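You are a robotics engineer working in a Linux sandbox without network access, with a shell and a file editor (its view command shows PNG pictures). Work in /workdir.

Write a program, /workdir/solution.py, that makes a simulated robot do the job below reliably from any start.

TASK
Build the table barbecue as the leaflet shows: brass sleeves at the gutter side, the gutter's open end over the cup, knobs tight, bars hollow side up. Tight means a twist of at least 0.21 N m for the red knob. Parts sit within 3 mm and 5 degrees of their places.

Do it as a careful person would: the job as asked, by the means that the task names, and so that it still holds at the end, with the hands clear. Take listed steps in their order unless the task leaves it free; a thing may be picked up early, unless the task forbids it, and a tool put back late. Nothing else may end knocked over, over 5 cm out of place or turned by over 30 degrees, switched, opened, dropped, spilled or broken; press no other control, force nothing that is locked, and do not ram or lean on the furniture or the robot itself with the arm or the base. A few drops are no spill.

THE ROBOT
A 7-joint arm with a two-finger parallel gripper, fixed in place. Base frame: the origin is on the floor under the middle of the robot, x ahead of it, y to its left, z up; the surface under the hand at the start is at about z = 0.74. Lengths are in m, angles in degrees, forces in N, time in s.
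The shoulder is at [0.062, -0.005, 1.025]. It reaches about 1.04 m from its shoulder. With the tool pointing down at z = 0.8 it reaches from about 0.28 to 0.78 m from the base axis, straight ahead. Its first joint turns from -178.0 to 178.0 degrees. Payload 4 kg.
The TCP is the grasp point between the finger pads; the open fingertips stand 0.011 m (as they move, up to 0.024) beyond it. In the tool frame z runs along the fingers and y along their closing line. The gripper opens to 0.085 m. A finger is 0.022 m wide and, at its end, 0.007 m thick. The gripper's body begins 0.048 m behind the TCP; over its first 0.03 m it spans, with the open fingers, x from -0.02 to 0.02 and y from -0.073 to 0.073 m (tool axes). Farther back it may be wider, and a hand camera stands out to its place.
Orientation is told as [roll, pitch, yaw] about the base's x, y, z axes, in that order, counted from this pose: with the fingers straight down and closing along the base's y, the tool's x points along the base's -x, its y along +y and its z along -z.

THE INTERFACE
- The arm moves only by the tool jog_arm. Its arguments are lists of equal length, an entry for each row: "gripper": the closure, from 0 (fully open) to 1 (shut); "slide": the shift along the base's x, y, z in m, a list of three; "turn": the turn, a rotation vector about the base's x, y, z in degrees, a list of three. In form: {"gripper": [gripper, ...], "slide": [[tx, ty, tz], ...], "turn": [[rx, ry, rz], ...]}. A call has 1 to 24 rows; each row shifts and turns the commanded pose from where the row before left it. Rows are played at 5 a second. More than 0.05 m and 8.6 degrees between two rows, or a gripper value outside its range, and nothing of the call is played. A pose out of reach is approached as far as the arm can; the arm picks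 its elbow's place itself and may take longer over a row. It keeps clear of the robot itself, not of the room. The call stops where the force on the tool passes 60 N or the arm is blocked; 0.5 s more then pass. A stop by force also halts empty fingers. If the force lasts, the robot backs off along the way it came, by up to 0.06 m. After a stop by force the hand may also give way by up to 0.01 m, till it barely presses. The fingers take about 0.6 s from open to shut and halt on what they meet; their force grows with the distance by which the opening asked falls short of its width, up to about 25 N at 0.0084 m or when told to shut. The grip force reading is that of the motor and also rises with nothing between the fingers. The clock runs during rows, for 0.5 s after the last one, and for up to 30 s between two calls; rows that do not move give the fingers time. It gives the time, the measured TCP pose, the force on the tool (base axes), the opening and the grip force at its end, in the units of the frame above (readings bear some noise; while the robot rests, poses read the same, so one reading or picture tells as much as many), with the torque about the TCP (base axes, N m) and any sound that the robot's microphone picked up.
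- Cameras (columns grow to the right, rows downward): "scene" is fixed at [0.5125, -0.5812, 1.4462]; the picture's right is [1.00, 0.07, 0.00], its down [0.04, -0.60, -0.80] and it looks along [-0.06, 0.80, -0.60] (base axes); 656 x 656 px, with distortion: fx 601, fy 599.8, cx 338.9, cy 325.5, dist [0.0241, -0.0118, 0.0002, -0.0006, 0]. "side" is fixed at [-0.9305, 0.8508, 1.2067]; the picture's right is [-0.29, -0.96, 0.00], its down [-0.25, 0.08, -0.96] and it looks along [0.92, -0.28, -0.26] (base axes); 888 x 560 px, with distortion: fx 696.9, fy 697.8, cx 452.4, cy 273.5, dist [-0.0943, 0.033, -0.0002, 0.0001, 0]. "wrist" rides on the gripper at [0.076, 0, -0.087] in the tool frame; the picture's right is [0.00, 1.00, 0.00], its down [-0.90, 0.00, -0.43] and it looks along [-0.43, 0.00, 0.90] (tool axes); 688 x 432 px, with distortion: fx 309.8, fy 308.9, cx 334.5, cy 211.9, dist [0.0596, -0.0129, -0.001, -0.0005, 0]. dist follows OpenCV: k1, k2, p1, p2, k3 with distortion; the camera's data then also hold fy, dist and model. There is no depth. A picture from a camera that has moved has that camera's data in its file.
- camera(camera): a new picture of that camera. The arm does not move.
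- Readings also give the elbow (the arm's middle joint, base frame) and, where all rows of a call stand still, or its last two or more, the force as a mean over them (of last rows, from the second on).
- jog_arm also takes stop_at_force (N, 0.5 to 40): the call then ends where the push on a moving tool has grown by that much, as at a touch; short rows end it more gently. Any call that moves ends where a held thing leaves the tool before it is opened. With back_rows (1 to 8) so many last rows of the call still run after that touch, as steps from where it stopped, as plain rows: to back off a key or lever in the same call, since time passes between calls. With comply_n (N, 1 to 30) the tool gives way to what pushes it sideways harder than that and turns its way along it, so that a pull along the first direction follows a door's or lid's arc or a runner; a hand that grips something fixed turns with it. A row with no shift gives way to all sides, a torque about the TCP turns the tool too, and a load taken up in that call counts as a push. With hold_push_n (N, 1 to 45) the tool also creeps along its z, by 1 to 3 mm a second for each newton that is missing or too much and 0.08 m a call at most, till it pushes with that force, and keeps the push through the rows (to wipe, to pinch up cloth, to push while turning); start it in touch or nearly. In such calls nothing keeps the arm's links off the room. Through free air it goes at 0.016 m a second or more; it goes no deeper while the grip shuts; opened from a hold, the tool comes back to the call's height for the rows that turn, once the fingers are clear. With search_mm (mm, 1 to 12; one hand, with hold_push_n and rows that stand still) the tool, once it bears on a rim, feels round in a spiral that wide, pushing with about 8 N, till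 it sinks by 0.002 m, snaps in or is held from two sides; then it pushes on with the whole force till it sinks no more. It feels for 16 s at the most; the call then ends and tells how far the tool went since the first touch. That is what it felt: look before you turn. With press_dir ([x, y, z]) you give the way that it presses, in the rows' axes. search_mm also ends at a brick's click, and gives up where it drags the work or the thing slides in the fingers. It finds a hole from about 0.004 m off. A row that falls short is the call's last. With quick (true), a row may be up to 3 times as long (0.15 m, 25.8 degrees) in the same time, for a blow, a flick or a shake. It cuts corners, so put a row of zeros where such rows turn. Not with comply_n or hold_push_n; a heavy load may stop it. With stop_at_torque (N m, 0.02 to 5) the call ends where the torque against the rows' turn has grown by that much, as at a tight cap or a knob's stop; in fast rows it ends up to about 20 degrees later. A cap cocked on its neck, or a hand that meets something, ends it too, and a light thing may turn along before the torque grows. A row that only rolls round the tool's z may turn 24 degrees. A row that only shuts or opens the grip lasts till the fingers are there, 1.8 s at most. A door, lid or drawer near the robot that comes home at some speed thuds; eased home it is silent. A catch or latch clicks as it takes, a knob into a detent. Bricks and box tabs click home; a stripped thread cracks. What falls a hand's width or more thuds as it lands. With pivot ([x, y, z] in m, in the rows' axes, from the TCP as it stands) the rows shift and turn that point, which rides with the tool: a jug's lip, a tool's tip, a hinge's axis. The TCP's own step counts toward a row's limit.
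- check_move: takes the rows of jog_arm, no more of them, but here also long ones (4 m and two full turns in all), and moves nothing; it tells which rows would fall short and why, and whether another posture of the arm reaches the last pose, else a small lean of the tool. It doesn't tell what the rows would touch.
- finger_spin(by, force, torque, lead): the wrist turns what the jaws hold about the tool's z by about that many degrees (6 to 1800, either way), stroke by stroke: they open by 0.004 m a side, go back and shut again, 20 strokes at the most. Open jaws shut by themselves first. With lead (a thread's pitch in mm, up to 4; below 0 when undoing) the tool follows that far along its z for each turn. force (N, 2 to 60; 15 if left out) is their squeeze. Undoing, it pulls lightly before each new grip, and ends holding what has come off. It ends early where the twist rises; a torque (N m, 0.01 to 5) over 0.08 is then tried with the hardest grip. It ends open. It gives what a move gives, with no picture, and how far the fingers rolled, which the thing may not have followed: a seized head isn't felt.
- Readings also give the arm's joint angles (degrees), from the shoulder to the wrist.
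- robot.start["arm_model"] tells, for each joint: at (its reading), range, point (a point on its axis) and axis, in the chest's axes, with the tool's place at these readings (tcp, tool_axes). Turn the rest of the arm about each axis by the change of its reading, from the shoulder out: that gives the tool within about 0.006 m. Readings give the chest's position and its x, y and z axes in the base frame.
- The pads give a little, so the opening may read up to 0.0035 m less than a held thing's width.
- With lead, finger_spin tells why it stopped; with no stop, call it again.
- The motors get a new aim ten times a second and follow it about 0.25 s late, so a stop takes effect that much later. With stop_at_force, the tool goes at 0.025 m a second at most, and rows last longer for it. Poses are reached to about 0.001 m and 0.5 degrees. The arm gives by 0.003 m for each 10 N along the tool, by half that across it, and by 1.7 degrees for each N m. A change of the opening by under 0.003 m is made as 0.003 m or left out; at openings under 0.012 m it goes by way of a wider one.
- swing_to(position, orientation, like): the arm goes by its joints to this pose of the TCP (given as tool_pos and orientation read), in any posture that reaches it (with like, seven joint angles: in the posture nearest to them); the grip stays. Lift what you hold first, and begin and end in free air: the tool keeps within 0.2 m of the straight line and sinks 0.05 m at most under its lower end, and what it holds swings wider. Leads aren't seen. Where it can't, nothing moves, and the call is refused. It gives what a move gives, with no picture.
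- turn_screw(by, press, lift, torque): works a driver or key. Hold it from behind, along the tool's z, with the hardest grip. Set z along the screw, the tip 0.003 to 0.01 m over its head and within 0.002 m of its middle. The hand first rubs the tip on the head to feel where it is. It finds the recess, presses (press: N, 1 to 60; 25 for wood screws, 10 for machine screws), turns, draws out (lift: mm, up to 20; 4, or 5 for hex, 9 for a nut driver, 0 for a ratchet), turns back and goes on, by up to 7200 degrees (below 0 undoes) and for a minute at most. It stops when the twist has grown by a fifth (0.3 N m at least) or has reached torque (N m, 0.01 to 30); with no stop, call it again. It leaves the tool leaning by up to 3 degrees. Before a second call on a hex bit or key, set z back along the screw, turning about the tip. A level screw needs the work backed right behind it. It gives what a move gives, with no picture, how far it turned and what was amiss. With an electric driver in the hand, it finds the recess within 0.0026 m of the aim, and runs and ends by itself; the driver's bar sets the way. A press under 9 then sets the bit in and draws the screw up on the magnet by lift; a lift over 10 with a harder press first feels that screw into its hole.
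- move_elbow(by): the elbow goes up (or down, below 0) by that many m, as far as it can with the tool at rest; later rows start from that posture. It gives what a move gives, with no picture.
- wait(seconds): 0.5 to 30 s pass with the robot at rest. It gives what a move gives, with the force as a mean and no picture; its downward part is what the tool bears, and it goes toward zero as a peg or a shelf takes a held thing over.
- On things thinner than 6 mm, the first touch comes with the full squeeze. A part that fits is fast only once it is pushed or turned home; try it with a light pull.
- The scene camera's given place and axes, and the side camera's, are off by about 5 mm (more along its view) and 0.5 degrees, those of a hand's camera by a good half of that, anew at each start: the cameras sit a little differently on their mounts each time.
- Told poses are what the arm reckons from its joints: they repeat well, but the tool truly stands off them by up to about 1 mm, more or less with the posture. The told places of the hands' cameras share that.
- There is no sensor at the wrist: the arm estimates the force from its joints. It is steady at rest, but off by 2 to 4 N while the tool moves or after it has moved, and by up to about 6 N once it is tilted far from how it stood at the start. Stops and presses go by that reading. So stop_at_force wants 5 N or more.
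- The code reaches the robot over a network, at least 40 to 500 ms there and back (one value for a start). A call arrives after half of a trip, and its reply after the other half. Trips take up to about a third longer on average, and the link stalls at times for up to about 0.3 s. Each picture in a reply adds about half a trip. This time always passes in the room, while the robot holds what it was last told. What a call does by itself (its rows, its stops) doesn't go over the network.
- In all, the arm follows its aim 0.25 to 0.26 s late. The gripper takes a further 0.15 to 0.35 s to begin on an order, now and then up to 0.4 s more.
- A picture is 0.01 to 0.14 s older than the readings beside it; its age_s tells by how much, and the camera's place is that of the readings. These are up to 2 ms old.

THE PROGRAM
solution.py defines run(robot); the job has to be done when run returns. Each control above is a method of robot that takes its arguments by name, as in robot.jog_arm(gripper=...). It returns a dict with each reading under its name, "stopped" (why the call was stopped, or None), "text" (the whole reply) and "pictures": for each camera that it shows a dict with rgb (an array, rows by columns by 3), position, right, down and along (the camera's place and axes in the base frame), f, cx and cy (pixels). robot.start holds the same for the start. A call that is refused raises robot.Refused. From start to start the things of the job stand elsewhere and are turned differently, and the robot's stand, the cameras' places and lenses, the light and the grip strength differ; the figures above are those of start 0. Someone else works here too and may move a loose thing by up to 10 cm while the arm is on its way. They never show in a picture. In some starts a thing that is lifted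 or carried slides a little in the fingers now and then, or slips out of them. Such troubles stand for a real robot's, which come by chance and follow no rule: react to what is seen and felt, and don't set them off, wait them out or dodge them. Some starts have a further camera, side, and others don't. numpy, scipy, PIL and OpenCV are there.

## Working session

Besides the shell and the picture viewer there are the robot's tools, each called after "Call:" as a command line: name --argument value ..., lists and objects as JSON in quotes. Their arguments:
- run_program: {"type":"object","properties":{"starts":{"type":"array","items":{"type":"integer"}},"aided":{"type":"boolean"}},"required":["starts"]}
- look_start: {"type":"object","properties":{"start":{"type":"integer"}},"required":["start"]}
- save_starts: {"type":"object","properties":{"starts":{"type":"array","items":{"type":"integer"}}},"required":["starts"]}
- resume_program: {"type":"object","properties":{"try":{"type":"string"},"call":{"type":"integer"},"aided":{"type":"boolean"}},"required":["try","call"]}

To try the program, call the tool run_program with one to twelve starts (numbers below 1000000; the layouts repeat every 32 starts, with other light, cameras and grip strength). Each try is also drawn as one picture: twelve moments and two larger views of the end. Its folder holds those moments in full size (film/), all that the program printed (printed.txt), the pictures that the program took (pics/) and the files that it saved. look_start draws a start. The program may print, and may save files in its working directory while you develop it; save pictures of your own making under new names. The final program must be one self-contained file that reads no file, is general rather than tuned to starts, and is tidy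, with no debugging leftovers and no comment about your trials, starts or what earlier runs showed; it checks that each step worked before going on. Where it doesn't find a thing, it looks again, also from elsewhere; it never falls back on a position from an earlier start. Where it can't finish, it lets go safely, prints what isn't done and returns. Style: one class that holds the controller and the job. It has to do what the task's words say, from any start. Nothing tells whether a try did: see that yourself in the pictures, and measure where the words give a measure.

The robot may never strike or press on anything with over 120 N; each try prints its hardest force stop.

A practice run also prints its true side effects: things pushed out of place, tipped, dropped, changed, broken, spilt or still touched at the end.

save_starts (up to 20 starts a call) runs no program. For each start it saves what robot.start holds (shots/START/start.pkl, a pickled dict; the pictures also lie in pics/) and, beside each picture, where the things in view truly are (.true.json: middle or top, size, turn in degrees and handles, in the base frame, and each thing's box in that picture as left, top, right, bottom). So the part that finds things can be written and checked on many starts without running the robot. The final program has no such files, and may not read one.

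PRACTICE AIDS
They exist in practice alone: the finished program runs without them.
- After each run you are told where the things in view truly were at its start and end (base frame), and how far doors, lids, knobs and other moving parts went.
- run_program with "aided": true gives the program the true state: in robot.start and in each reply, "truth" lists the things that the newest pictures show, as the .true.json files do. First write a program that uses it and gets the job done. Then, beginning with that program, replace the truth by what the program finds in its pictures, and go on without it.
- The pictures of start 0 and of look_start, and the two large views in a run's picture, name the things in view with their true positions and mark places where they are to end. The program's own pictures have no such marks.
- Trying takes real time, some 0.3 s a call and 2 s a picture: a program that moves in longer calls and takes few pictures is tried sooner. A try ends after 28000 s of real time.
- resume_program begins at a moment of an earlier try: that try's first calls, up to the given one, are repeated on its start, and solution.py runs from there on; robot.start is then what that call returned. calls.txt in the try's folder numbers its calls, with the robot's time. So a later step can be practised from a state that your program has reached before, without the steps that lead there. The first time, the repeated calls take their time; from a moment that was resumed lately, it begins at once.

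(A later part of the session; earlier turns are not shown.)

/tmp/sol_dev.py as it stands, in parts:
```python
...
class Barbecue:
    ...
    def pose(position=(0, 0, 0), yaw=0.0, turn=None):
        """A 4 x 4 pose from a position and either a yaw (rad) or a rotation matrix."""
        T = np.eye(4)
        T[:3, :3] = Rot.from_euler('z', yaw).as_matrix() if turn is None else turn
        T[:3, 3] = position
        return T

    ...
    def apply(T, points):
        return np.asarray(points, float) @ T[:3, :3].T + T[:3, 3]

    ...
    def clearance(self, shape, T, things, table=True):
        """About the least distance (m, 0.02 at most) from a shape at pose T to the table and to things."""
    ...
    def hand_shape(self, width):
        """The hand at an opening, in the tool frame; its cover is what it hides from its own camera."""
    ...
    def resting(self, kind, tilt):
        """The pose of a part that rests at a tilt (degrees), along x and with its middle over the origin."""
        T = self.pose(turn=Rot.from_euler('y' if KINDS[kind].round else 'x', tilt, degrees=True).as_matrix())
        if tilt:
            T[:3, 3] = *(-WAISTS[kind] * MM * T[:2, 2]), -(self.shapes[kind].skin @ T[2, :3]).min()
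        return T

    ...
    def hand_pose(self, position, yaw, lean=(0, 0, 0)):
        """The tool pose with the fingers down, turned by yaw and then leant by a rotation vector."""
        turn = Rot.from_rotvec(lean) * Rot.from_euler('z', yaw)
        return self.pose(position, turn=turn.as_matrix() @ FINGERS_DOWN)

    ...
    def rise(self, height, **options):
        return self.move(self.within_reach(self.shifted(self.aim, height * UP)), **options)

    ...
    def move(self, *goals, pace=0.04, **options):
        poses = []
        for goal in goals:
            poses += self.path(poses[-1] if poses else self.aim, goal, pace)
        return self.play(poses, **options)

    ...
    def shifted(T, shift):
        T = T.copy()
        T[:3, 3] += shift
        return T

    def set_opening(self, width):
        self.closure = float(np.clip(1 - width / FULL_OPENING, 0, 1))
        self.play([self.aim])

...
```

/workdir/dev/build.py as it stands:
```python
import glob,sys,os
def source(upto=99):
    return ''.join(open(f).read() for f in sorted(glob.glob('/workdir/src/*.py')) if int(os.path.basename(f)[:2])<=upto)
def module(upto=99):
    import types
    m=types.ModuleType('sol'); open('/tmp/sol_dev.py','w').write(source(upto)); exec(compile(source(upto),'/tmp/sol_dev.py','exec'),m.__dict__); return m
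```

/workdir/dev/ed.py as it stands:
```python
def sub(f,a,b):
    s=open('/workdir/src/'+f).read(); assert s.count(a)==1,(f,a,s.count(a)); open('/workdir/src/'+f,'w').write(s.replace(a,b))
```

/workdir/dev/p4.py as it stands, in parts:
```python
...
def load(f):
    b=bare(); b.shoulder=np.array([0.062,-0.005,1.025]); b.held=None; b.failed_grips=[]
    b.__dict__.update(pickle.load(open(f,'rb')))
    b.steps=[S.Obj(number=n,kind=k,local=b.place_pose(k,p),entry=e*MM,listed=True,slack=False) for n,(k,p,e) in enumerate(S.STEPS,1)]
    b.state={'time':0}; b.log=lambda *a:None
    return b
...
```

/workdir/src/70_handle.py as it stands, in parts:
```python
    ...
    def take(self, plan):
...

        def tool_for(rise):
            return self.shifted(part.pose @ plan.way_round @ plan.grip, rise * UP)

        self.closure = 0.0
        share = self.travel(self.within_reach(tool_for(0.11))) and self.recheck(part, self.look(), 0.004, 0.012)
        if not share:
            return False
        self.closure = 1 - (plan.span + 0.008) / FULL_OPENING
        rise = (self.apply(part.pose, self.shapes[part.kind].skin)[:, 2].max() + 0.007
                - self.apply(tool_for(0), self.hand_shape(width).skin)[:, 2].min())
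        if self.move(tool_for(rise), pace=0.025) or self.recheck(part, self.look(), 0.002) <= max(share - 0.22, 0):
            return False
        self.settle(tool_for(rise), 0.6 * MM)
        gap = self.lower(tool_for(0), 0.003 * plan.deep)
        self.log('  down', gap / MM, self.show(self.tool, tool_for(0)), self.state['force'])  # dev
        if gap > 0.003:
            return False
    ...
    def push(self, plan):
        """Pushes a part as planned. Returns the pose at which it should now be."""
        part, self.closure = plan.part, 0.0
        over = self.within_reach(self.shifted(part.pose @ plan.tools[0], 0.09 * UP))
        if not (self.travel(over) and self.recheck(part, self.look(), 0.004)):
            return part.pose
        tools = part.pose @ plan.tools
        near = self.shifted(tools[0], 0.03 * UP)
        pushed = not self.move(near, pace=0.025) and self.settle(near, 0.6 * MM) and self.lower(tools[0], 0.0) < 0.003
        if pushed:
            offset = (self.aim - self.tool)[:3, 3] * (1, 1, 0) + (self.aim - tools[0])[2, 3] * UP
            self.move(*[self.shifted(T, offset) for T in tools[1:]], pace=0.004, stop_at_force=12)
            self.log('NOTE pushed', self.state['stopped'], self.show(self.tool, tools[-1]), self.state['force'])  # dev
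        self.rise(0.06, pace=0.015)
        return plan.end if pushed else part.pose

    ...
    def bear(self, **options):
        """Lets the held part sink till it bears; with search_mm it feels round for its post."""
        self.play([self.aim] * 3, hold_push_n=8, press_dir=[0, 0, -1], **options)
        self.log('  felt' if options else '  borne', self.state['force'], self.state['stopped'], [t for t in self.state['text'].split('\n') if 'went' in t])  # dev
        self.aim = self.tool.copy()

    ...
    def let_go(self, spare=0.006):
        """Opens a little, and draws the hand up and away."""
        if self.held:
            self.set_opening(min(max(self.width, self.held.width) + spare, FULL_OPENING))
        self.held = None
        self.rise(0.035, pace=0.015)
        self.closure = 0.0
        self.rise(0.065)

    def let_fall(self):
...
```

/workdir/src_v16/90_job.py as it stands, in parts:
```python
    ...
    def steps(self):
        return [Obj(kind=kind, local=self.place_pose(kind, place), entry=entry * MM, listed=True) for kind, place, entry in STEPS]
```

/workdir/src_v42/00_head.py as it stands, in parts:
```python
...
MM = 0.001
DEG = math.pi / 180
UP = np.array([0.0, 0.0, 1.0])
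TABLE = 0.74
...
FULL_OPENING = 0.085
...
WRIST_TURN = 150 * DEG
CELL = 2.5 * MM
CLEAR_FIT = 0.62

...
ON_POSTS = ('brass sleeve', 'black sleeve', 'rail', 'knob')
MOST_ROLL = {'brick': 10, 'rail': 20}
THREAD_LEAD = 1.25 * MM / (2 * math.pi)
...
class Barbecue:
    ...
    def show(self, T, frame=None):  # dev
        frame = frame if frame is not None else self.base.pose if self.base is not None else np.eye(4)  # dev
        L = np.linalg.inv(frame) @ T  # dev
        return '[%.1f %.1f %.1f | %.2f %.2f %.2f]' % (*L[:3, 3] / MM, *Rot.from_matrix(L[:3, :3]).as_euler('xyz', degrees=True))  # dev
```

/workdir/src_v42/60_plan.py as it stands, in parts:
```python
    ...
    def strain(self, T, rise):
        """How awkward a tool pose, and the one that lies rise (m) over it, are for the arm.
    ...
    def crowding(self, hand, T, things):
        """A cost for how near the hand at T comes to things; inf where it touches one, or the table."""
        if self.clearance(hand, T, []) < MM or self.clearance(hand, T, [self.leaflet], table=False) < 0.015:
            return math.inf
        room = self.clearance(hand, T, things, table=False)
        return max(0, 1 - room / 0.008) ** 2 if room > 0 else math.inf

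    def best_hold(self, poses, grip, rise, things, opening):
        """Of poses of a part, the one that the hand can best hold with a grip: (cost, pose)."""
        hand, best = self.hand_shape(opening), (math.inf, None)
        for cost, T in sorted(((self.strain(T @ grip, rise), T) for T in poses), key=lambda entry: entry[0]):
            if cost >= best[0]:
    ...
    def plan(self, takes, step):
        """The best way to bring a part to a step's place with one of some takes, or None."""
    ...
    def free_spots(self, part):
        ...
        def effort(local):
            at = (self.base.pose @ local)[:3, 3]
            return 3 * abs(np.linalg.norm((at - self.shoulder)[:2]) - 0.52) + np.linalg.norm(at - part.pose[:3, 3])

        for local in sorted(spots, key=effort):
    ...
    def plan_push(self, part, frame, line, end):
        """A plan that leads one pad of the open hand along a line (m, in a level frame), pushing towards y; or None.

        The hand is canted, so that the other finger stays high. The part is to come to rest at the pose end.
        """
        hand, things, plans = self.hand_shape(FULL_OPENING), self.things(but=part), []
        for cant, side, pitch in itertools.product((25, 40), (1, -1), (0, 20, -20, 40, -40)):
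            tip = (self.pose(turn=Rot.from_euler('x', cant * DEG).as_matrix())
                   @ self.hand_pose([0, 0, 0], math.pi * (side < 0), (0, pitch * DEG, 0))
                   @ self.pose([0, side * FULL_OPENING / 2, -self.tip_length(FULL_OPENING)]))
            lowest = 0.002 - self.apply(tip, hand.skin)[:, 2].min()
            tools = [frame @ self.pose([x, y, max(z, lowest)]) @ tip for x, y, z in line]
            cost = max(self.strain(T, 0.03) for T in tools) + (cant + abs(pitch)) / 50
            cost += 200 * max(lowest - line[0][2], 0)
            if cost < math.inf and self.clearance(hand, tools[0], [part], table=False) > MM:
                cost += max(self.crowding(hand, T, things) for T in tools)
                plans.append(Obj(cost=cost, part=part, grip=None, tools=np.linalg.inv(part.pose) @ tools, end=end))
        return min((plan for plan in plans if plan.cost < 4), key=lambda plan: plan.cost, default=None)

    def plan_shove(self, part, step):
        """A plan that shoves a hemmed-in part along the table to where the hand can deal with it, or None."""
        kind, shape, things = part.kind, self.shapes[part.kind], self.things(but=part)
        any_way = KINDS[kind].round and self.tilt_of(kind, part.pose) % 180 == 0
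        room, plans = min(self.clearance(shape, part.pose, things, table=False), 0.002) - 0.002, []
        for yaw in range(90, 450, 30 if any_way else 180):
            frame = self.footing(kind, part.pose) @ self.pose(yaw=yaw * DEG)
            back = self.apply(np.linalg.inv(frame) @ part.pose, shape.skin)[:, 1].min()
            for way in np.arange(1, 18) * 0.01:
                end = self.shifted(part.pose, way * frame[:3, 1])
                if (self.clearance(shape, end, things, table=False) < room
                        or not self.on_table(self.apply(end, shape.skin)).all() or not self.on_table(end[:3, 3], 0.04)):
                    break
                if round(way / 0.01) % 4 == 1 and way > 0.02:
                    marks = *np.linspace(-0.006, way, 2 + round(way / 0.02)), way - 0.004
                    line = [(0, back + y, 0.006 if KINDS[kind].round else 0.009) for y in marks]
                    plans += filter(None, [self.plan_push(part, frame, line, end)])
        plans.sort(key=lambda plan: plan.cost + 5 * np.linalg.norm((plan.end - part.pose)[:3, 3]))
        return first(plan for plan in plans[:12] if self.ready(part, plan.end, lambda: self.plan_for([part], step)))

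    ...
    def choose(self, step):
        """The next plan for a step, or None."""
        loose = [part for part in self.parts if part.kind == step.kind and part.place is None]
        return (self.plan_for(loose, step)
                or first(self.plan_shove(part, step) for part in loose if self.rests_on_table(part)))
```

```bash
cd /workdir/dev; python - <<'E'
from ed import sub
sub('60_plan.py','''        """A cost for how near the hand at T comes to things; inf where it touches one, or the table."""
        if self.clearance(hand, T, []) < MM or self.clearance(hand, T, [self.leaflet], table=False) < 0.015:
            return math.inf
        room = self.clearance(hand, T, things, table=False)
''','''        """A cost for how near the hand at T comes to things; inf where it touches one, or the table.

        A hand that leans far may be under something, so its way up counts too.
        """
        if self.clearance(hand, T, []) < MM or self.clearance(hand, T, [self.leaflet], table=False) < 0.015:
            return math.inf
        room = self.clearance(hand, T, things, table=False)
        if room > 0 and T[2, 2] > -math.cos(27 * DEG):
            room = min(room, *(self.clearance(hand, self.shifted(T, z * UP), things) for z in (0.02, 0.04, 0.06)))
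''')
sub('60_plan.py','''            at = (self.base.pose @ local)[:3, 3]
            return 3 * abs(np.linalg.norm((at - self.shoulder)[:2]) - 0.52) + np.linalg.norm(at - part.pose[:3, 3])
''','''            at, cramped = (self.base.pose @ local)[:3, 3], abs(local[0, 3]) < 0.23 and local[1, 3] > -0.19
            return (3 * abs(np.linalg.norm((at - self.shoulder)[:2]) - 0.52) + np.linalg.norm(at - part.pose[:3, 3])
                    + 0.3 * cramped)
''')
sub('60_plan.py','''                plans.append(Obj(cost=cost, part=part, grip=None, tools=np.linalg.inv(part.pose) @ tools, end=end))
        return min((plan for plan in plans if plan.cost < 4), key=lambda plan: plan.cost, default=None)
''','''                plans.append(Obj(cost=cost, part=part, grip=None, width=FULL_OPENING, end=end,
                                 tools=np.linalg.inv(part.pose) @ tools))
        return min((plan for plan in plans if plan.cost < 4), key=lambda plan: plan.cost, default=None)

    def plan_drag(self, part, frame, way, end):
        """Like plan_push, for a small part with no room behind it: the shut fingertips drag it by its top."""
        hand, things, plans = self.hand_shape(0.0), self.things(but=part), []
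        top = self.apply(part.pose, self.shapes[part.kind].skin)[:, 2].max() - TABLE
        for yaw, ahead, aside in itertools.product(range(0, 360, 90), (0, 15, 30), (0, 20, -20)):
            tip = self.hand_pose([0, 0, 0], yaw * DEG, (-ahead * DEG, aside * DEG, 0))
            skin = self.apply(tip, hand.skin)
            tip[:3, 3] = -skin[skin[:, 2] < skin[:, 2].min() + MM].mean(0)
            tools = [frame @ self.pose([0, y, top]) @ tip for y in np.linspace(-0.002, way, 4)]
            cost = 1 + max(self.strain(T, 0.03) for T in tools) + (ahead + abs(aside)) / 30
            if cost + self.crowding(hand, tools[0], things) < math.inf:
                cost += max(self.crowding(hand, T, things) for T in tools)
                plans.append(Obj(cost=cost, part=part, grip=None, width=0.0, end=end,
                                 tools=np.linalg.inv(part.pose) @ tools))
        return min((plan for plan in plans if plan.cost < 5), key=lambda plan: plan.cost, default=None)
''')
sub('60_plan.py','''                    plans += filter(None, [self.plan_push(part, frame, line, end)])
''','''                    plans += filter(None, [self.plan_push(part, frame, line, end)
                                           or kind in DRAGGED and self.plan_drag(part, frame, way, end)])
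''')
sub('00_head.py','''MOST_ROLL =''','''DRAGGED = ('brass sleeve', 'black sleeve', 'knob')
MOST_ROLL =''')
sub('70_handle.py','''        """Pushes a part as planned.''','''        """Pushes or drags a part as planned.''')
sub('70_handle.py','''        near = self.shifted(tools[0], 0.03 * UP)
''','''        near = self.shifted(tools[0], 0.03 * UP)
        self.set_opening(plan.width)
''')
sub('70_handle.py','''            self.move(*[self.shifted(T, offset) for T in tools[1:]], pace=0.004, stop_at_force=12)
''','''            if not plan.width:
                self.bear()
            manner = dict(stop_at_force=12) if plan.width else BEARING
            self.move(*[self.shifted(T, offset) for T in tools[1:]], pace=0.004, **manner)
            self.aim = self.tool.copy()
''')
sub('70_handle.py','''hold_push_n=8, press_dir=[0, 0, -1], **options)''','''**BEARING, **options)''')
sub('70_handle.py','''"""Lets the held part sink till it bears; with search_mm it feels round for its post."""''','''"""Lets the hand sink till it bears; with search_mm it feels round for a held part's post."""''')
sub('00_head.py','''CELL = 2.5 * MM
''','''BEARING = dict(hold_push_n=8, press_dir=[0, 0, -1])
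CELL = 2.5 * MM
''')
sub('70_handle.py','''        self.rise(0.035, pace=0.015)
        self.closure = 0.0
        self.rise(0.065)
''','''        self.rise(0.035, pace=0.015)
        self.rise(0.065)
        self.set_opening(FULL_OPENING)
''')
sub('70_handle.py','''        self.closure = 1 - (plan.span + 0.008) / FULL_OPENING
''','''        self.set_opening(plan.span + 0.008)
''')
E
cat > q8.py <<'E'
from q7 import *
b=load('/workdir/runs/042_start109/state12.pkl')
p=S.Obj(kind='knob',place=None,pose=b.base.pose@b.pose([0.1657,0.0595,0])@b.resting('knob',180))
b.parts.append(p)
for i in range(4):
    t=time.time(); q=b.choose(b.steps[13]); print(q and (q.cost,q.grip is None,q.width,getattr(q,'pitch',0)),time.time()-t)
    if not q: break
    if q.grip is None: print(b.show(p.pose@q.tools[0])); q.part.pose=q.end
    elif q.step.listed: break
    else: q.part.pose=b.base.pose@q.goal
    print(b.show(q.part.pose))
E
python q8.py; cat x15.py | tail -32
```

```text
(np.float64(2.6608263203796847), True, 0.0, 0) 12.56430435180664
[163.7 60.8 47.5 | 180.00 -20.00 90.00]
[215.7 59.5 21.7 | -180.00 0.00 -180.00]
(np.float64(0.7790789562799133), False, 0.028, -35) 0.3370804786682129
[212.5 -206.9 13.6 | -151.27 90.00 0.00]
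(0.972, False, 0.028, 0) 0.1445143222808838
[187.5 -193.1 13.6 | 28.73 90.00 0.00]
(0.34505555823416323, False, 0.028, 55) 0.08459305763244629
[200.0 -200.0 0.0 | 0.00 0.00 91.27]
        st=plan.step
        if st.listed and st.number in self.todo:
            self.todo.discard(st.number); self.robot.goal=st.local[:2,3]
            self.robot.armed=self.rng.uniform(0.01,{'brick':.16,'gutter':.06,'rail':.17,'bar':.2}[st.kind]); self.log('NOTE drop within',self.robot.armed)
        r=super().bring(plan); self.robot.armed=None
        return r
    def find_askew(self,kind,last,place,views):
        import pickle
        self.n+=1; dump(self,'ask%d_state.pkl'%self.n); self.log('NOTE ask',self.n,self.show(last))
        T=[t for t in self.truths() if self.NAMES.get(t['name'])==kind] if 'truth' in self.robot.start else []
        V=[dict(rgb=v.raw,**v.meta) for v in views]
        pickle.dump(dict(kind=kind,last=last,place=place,views=V,widths=[v.width for v in views],truth=T),open('ask%d.pkl'%self.n,'wb'))
        return super().find_askew(kind,last,place,views)
    def view_of(self,picture,width=None):
        v=super().view_of(picture,width); v.raw=np.array(picture['rgb']); v.meta={k:x for k,x in picture.items() if k!='rgb'}; return v
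    def build(self):
        if not self.survey(): return
        self.rng=rng=np.random.default_rng(int(abs(self.base.pose[0,3])*1e6))
        self.todo=self.choose_drops(rng)
        for step in self.steps:
            if step.kind=='knob': continue
            if any(p.place is step for p in self.parts): continue
            done=self.install(step); self.after(step,done)
            if not done and step.kind in('rail','brass sleeve','black sleeve','bar'): return
    def choose_drops(self,rng): return set(rng.choice([1,2,4],1))|set(rng.choice([9,10],1))|set(rng.choice([15,16,17,18,19,20],3,replace=False))

def run(robot):
    a=Arm(robot); b=Drop(a); a.b=b
    try: b.run()
    except Exception:
        import traceback; b.log('NOTE CRASH',traceback.format_exc()); print(traceback.format_exc()[-600:])
    b.grade()<sys>:0: UserWarning: Gimbal lock detected. Setting third angle to zero since it is not possible to uniquely determine all angles.
```

```bash
cd /workdir && ls && wc -l src/*.py && python dev/final.py -l
```

```text
__pycache__
dev
pics
runs
shots
solution.py
src
src_v16
src_v18
src_v19
src_v22
src_v23
src_v30
src_v31
src_v42
start0
v
   127 src/00_head.py
   136 src/10_shapes.py
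    61 src/15_models.py
   168 src/20_camera.py
   222 src/30_find.py
   251 src/40_arm.py
   208 src/50_survey.py
   335 src/60_plan.py
   252 src/70_handle.py
    91 src/80_knobs.py
   125 src/90_job.py
  1976 total
unused attrs {None}
1922 lines 0 long
```

```bash
cd /workdir && cat src/00_head.py src/90_job.py
```

```text
"""Builds the table barbecue as its leaflet shows."""
import itertools
import math
from types import SimpleNamespace as Obj

import cv2
import numpy as np
from scipy.spatial import ConvexHull
from scipy.spatial.transform import Rotation as Rot

MM = 0.001
DEG = math.pi / 180
UP = np.array([0.0, 0.0, 1.0])
TABLE = 0.74
MOUNT_SPREAD = (3 * MM, 3 * MM, 6 * MM) + (0.4 * DEG,) * 3
FINGERS_DOWN = np.diag([-1.0, 1.0, -1.0])
FULL_OPENING = 0.085
UPPER_ARM, FOREARM, HAND_LENGTH = 0.4208, 0.3143, 0.3095
STRETCH = (0.26, 0.725)
WRIST_TURN = 150 * DEG
BEARING = dict(hold_push_n=8, press_dir=[0, 0, -1])
CELL = 2.5 * MM
CLEAR_FIT = 0.62

# Colours as log(red / green) and log(green / blue), counted from the table's wood, with their spread.
TINTS = {'wood': ((0.0, 0.0), 0.045), 'grey': ((-0.19, -0.35), 0.09), 'clay': ((0.16, -0.08), 0.045),
         'red': ((0.7, -0.3), 0.17), 'copper': ((0.27, 0.18), 0.1), 'brass': ((0.03, 0.32), 0.1)}

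# For each kind: how many there are, its colour, its footprint, two heights at which it fills that footprint,
# how far over its foot the fingertips stay (all in mm), and the pitch of the hand that suits it (degrees).
KINDS = {
    'base': Obj(count=1, tint='grey', size=(300, 190), levels=(22, 46), round=False),
    'brick': Obj(count=2, tint='clay', size=(200, 55), levels=(2, 20), round=False, tips=7, pitch=20),
    'gutter': Obj(count=1, tint='copper', size=(250, 26), levels=(8, 18), round=False, tips=5, pitch=20),
    'bar': Obj(count=6, tint='grey', size=(230, 24), levels=(15, 21), round=False, tips=9, pitch=20),
    'rail': Obj(count=2, tint='grey', size=(300, 18), levels=(3, 11), round=False, tips=2.5, pitch=10),
    'knob': Obj(count=4, tint='red', size=(28, 28), levels=(7, 20), round=True, tips=4, pitch=10),
    'cup': Obj(count=1, tint='grey', size=(35, 35), levels=(32, 34), round=True, tips=11, pitch=10),
    'brass sleeve': Obj(count=2, tint='brass', size=(21, 21), levels=(5, 20), round=True, tips=4, pitch=10),
    'black sleeve': Obj(count=2, tint='grey', size=(21, 21), levels=(5, 30), round=True, tips=9, pitch=10)}

# For the kinds that can topple: the height of their middle (mm), and the tilts (degrees) at which they come to rest.
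WAISTS = {'knob': 14.3, 'cup': 17, 'brass sleeve': 11, 'black sleeve': 16,
          'gutter': 13, 'bar': 13.6, 'rail': 8, 'brick': 11}
TILTS = {'knob': (0, 51, 90, 180), 'cup': (0, 90), 'brass sleeve': (0, 90), 'black sleeve': (0, 90),
         'gutter': (0, 90, 180), 'bar': (0, 90, 180), 'rail': (0, 90, 180)}

# How far (degrees) a long part that has fallen may lie rolled over, and how many edge samples it takes to believe it.
ROLLS = dict.fromkeys(('gutter', 'rail', 'bar'), (0, -90, 90, 180, -45, 45)) | {'brick': (0, -15, 15)}
LONG_PROOF = 280

# For a long part at a tilt: its width as it lies and in the grip, and the height of the fingertips (mm); then its tilt
# in the grip and the one from which it falls on by itself (degrees). A bar rolls as the fingers pinch its flank.
SIDE_GRIPS = {('bar', 90): (17, 6, 17.5, 45, 20), ('bar', 180): (24, 24, 1, 180, 95),
              ('gutter', 90): (14, 14, 12, 90, 35), ('gutter', 180): (26, 26, 9, 180, 117),
              ('rail', 90): (16, 16, 12, 90, 35), ('rail', 180): (18, 18, 11, 180, 120)}

# Where (mm from its middle) a long part can be gripped.
SHIFTS = (0, 40, -40, 80, -80)

# Where a long part passes on its way in from the base's end: x, y (mm, in the base's frame) and its turn (degrees).
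BETWEEN_POSTS = ((330, -100, -25), (135, -10, -8), (0, 0, 0))
GATES = {'brick': BETWEEN_POSTS, 'rail': BETWEEN_POSTS, 'bar': ((240, 0, 0), (135, 0, 0))}

# The leaflet's steps. Places are in mm in the base's frame: x towards the cup's end, y away from the gutter's side.
# Each has the height over it at which the part meets what holds it.
STEPS = ([('brick', (0, y, 24.3), 5) for y in (40.4, -40.4)]
         + [('cup', (131.6, -120, 9), 6.5), ('gutter', (0, -116, 50), 6)]
         + [('brass sleeve', (x, -80, 50), 48) for x in (-135, 135)]
         + [('black sleeve', (x, 80, 50), 58) for x in (-135, 135)]
         + [('rail', (0, 80, 82), 26), ('rail', (0, -80, 72), 26)]
         + [('knob', (x, y, z), 10) for y, z in ((80, 98), (-80, 88)) for x in (-135, 135)]
         + [('bar', (x, 0, 79.3), 9) for x in range(100, -101, -40)])
BAR_SLOPE = math.atan2(10, 160)
BAR_LIP = np.array([0, -12, 17.2]) * MM
ON_POSTS = ('brass sleeve', 'black sleeve', 'rail', 'knob')
DRAGGED = ('brass sleeve', 'black sleeve', 'knob')
MOST_ROLL = {'brick': 10, 'rail': 20}
THREAD_LEAD = 1.25 * MM / (2 * math.pi)
THREAD_LENGTH = 8 * MM
RIDGE = 30 * DEG
TIGHT = 0.21
KNOB_GRIP = 27
KNOB_ROOM = 0.04


def wrap(angle):
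    return (angle + math.pi) % (2 * math.pi) - math.pi


def first(plans):
    return next(filter(None, plans), None)


class Barbecue:
    """The controller and the job."""

    def __init__(self, robot):
        self.robot = robot
        start = robot.start
        model = start['arm_model']
        self.shoulder = np.array(start['chest position']) + [model['point'][0][0], model['point'][0][1], 0]
        self.aim, self.bias, self.sightings = None, np.zeros(3), []
        self.note(start)
        self.closure = 0.0
        self.mount, self.mount_error = np.eye(4), np.eye(4)
        self.mount = np.linalg.inv(self.tool) @ self.view_of(start['pictures']['wrist']).told
        self.hands, self.wood = {}, {}
        self.make_shapes()
        self.base = self.leaflet = self.table = None
        self.parts, self.held, self.failed_grips = [], None, []
        self.steps = [Obj(number=number, kind=kind, local=self.place_pose(kind, place), entry=entry * MM,
                          listed=True, slack=False) for number, (kind, place, entry) in enumerate(STEPS, 1)]

    trace = False  # dev
    def tell(self, kind): pass  # dev
    def after(self, step, done): pass  # dev

    def log(self, *words):  # dev
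        text = ' '.join('%.3f' % w if isinstance(w, (float, np.floating)) else str(w) for w in words)  # dev
        open('log.txt', 'a').write('%6.1f %s\n' % (self.state['time'], text))  # dev
  # dev
    def show(self, T, frame=None):  # dev
        frame = frame if frame is not None else self.base.pose if self.base is not None else np.eye(4)  # dev
        L = np.linalg.inv(frame) @ T  # dev
        return '[%.1f %.1f %.1f | %.2f %.2f %.2f]' % (*L[:3, 3] / MM, *Rot.from_matrix(L[:3, :3]).as_euler('xyz', degrees=True))  # dev

    # ------------------------------------------------------------------ the job

    def install(self, step):
        """Does one step of the leaflet. True if its part is in place."""
        self.failed_grips = []
        for tries in range(12):
            plan = self.choose(step)
            if plan is None:
                self.log('NO PLAN', step.kind)  # dev
                if tries > 2:
                    break
                self.look_again()
                continue
            part = plan.part
            self.straighten()
            if plan.grip is None:
                self.log('NOTE push', step.kind, plan.cost, self.show(part.pose), self.show(plan.end))  # dev
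                self.search(part, self.push(plan), step)
                self.tell(part.kind)  # dev
                continue
            self.log('STEP', step.kind, self.show(plan.goal, np.eye(4)), 'pitch', plan.pitch, 'roll', round(plan.roll / DEG), 'cost', plan.cost, 'from', self.show(part.pose))  # dev
            gripping = part.pose @ plan.way_round @ plan.grip
            taken = self.take(plan)
            if not taken:
                self.failed_grips.append(gripping)
            if taken and self.put(plan):
                if self.finish(plan, 0.85 if tries < 3 else 1.0):
                    return True
                continue
            self.log('FAILED', self.width / MM, self.state['stopped'], 'held at', self.held and self.show(self.tool @ self.held.grip))  # dev
            aside = taken and self.holding() and self.put_aside()
            last = part.pose
            if self.held:
                last = (self.tool if self.held.lost_at is None else self.held.lost_at) @ self.held.grip
            self.let_go()
            self.tell(part.kind)  # dev
            place = self.base.pose @ step.local
            if aside:
                self.follow_base(self.views_of(place[:3, 3]))
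            elif self.search(part, last, step) and self.near(part.pose, place, 0.004, 181) and step.kind != 'knob':
                if self.inspect(part, step.local) < 0.85:
                    part.pose, part.place = self.base.pose @ step.local, step
                    return True
        return False

    def finish(self, plan, allowed):
        """Lets go of a part that went in, tightens a knob, and checks the outcome. True if the step is done."""
        part, step = plan.part, plan.step
        if not step.listed:
            part.pose = self.base.pose @ step.local
            if self.rests_on_table(part):
                self.let_go()
            else:
                self.let_fall()
                self.search(part, self.grounded(part.pose), step)
            return False
        screwed = step.kind == 'knob'
        left = self.start_thread(plan) if screwed else 0.0
        self.let_go(0.006 + 0.04 * math.sin(plan.roll))
        misfit = self.inspect(part, self.shifted(step.local, left * THREAD_LEAD * UP))
        if screwed and misfit < 1.5:
            step.slack = not self.tighten(part, step, left)
            self.log('  tight', not step.slack)  # dev
            self.let_go()
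            misfit = self.inspect(part, step.local)
        if misfit < allowed:
            part.pose, part.place = self.base.pose @ step.local, step
        elif misfit > 2:
            self.search(part, part.pose, step)
        if misfit >= allowed: self.log('NOTE misfit', misfit); self.tell(part.kind)  # dev
        return misfit < allowed

    def final_check(self):
        """Looks the barbecue over, and counts a part as loose again that has left its place."""
        views = self.views_of(self.base.pose[:3, 3] + 0.06 * UP)
        self.follow_base(views)
        for part in [part for part in self.parts if part.place and part.kind in ('cup', 'gutter', 'bar')]:
            step = part.place
            if self.misfit(part, step.local, views) > 1:
                self.look_at((self.base.pose @ step.local)[:3, 3], 0.2)
                if self.inspect(part, step.local) > 1.2:
                    part.place = None
                    self.search(part, part.pose, step)
                    continue
            part.pose = self.base.pose @ step.local

    def open_steps(self):
        return [step for step in self.steps if not any(part.place is step for part in self.parts)]

    def build(self):
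        """Does the leaflet's steps in their order, as far as it gets."""
        if not self.survey():
            return
        for _ in range(2):
            for step in self.open_steps():
                done = self.install(step)
                self.after(step, done)  # dev
                if not done:
                    return
            self.final_check()
            if not self.open_steps():
                return

    def withdraw(self):
        """Puts down what it holds, and takes the hand clear."""
        if self.holding():
            self.put_aside()
        if self.held:
            self.let_go()
        self.closure = 0.0
        self.rise(max(TABLE + 0.28 - self.tool[2, 3], 0.0))

    def run(self):
        for stage in (self.build, self.withdraw):
            try:
                stage()
            except (self.robot.Refused, ValueError) as error:
                print('The work was broken off:', error)
        if self.base is None:
            print('Not done: the base of the barbecue was not found.')
        for step in self.open_steps() if self.base else []:
            print('Not done: step %d, the %s is not in its place.' % (step.number, step.kind))
        for step in self.steps:
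            if step.slack:
                print('Not done: step %d, the knob could not be proved tight.' % step.number)
```

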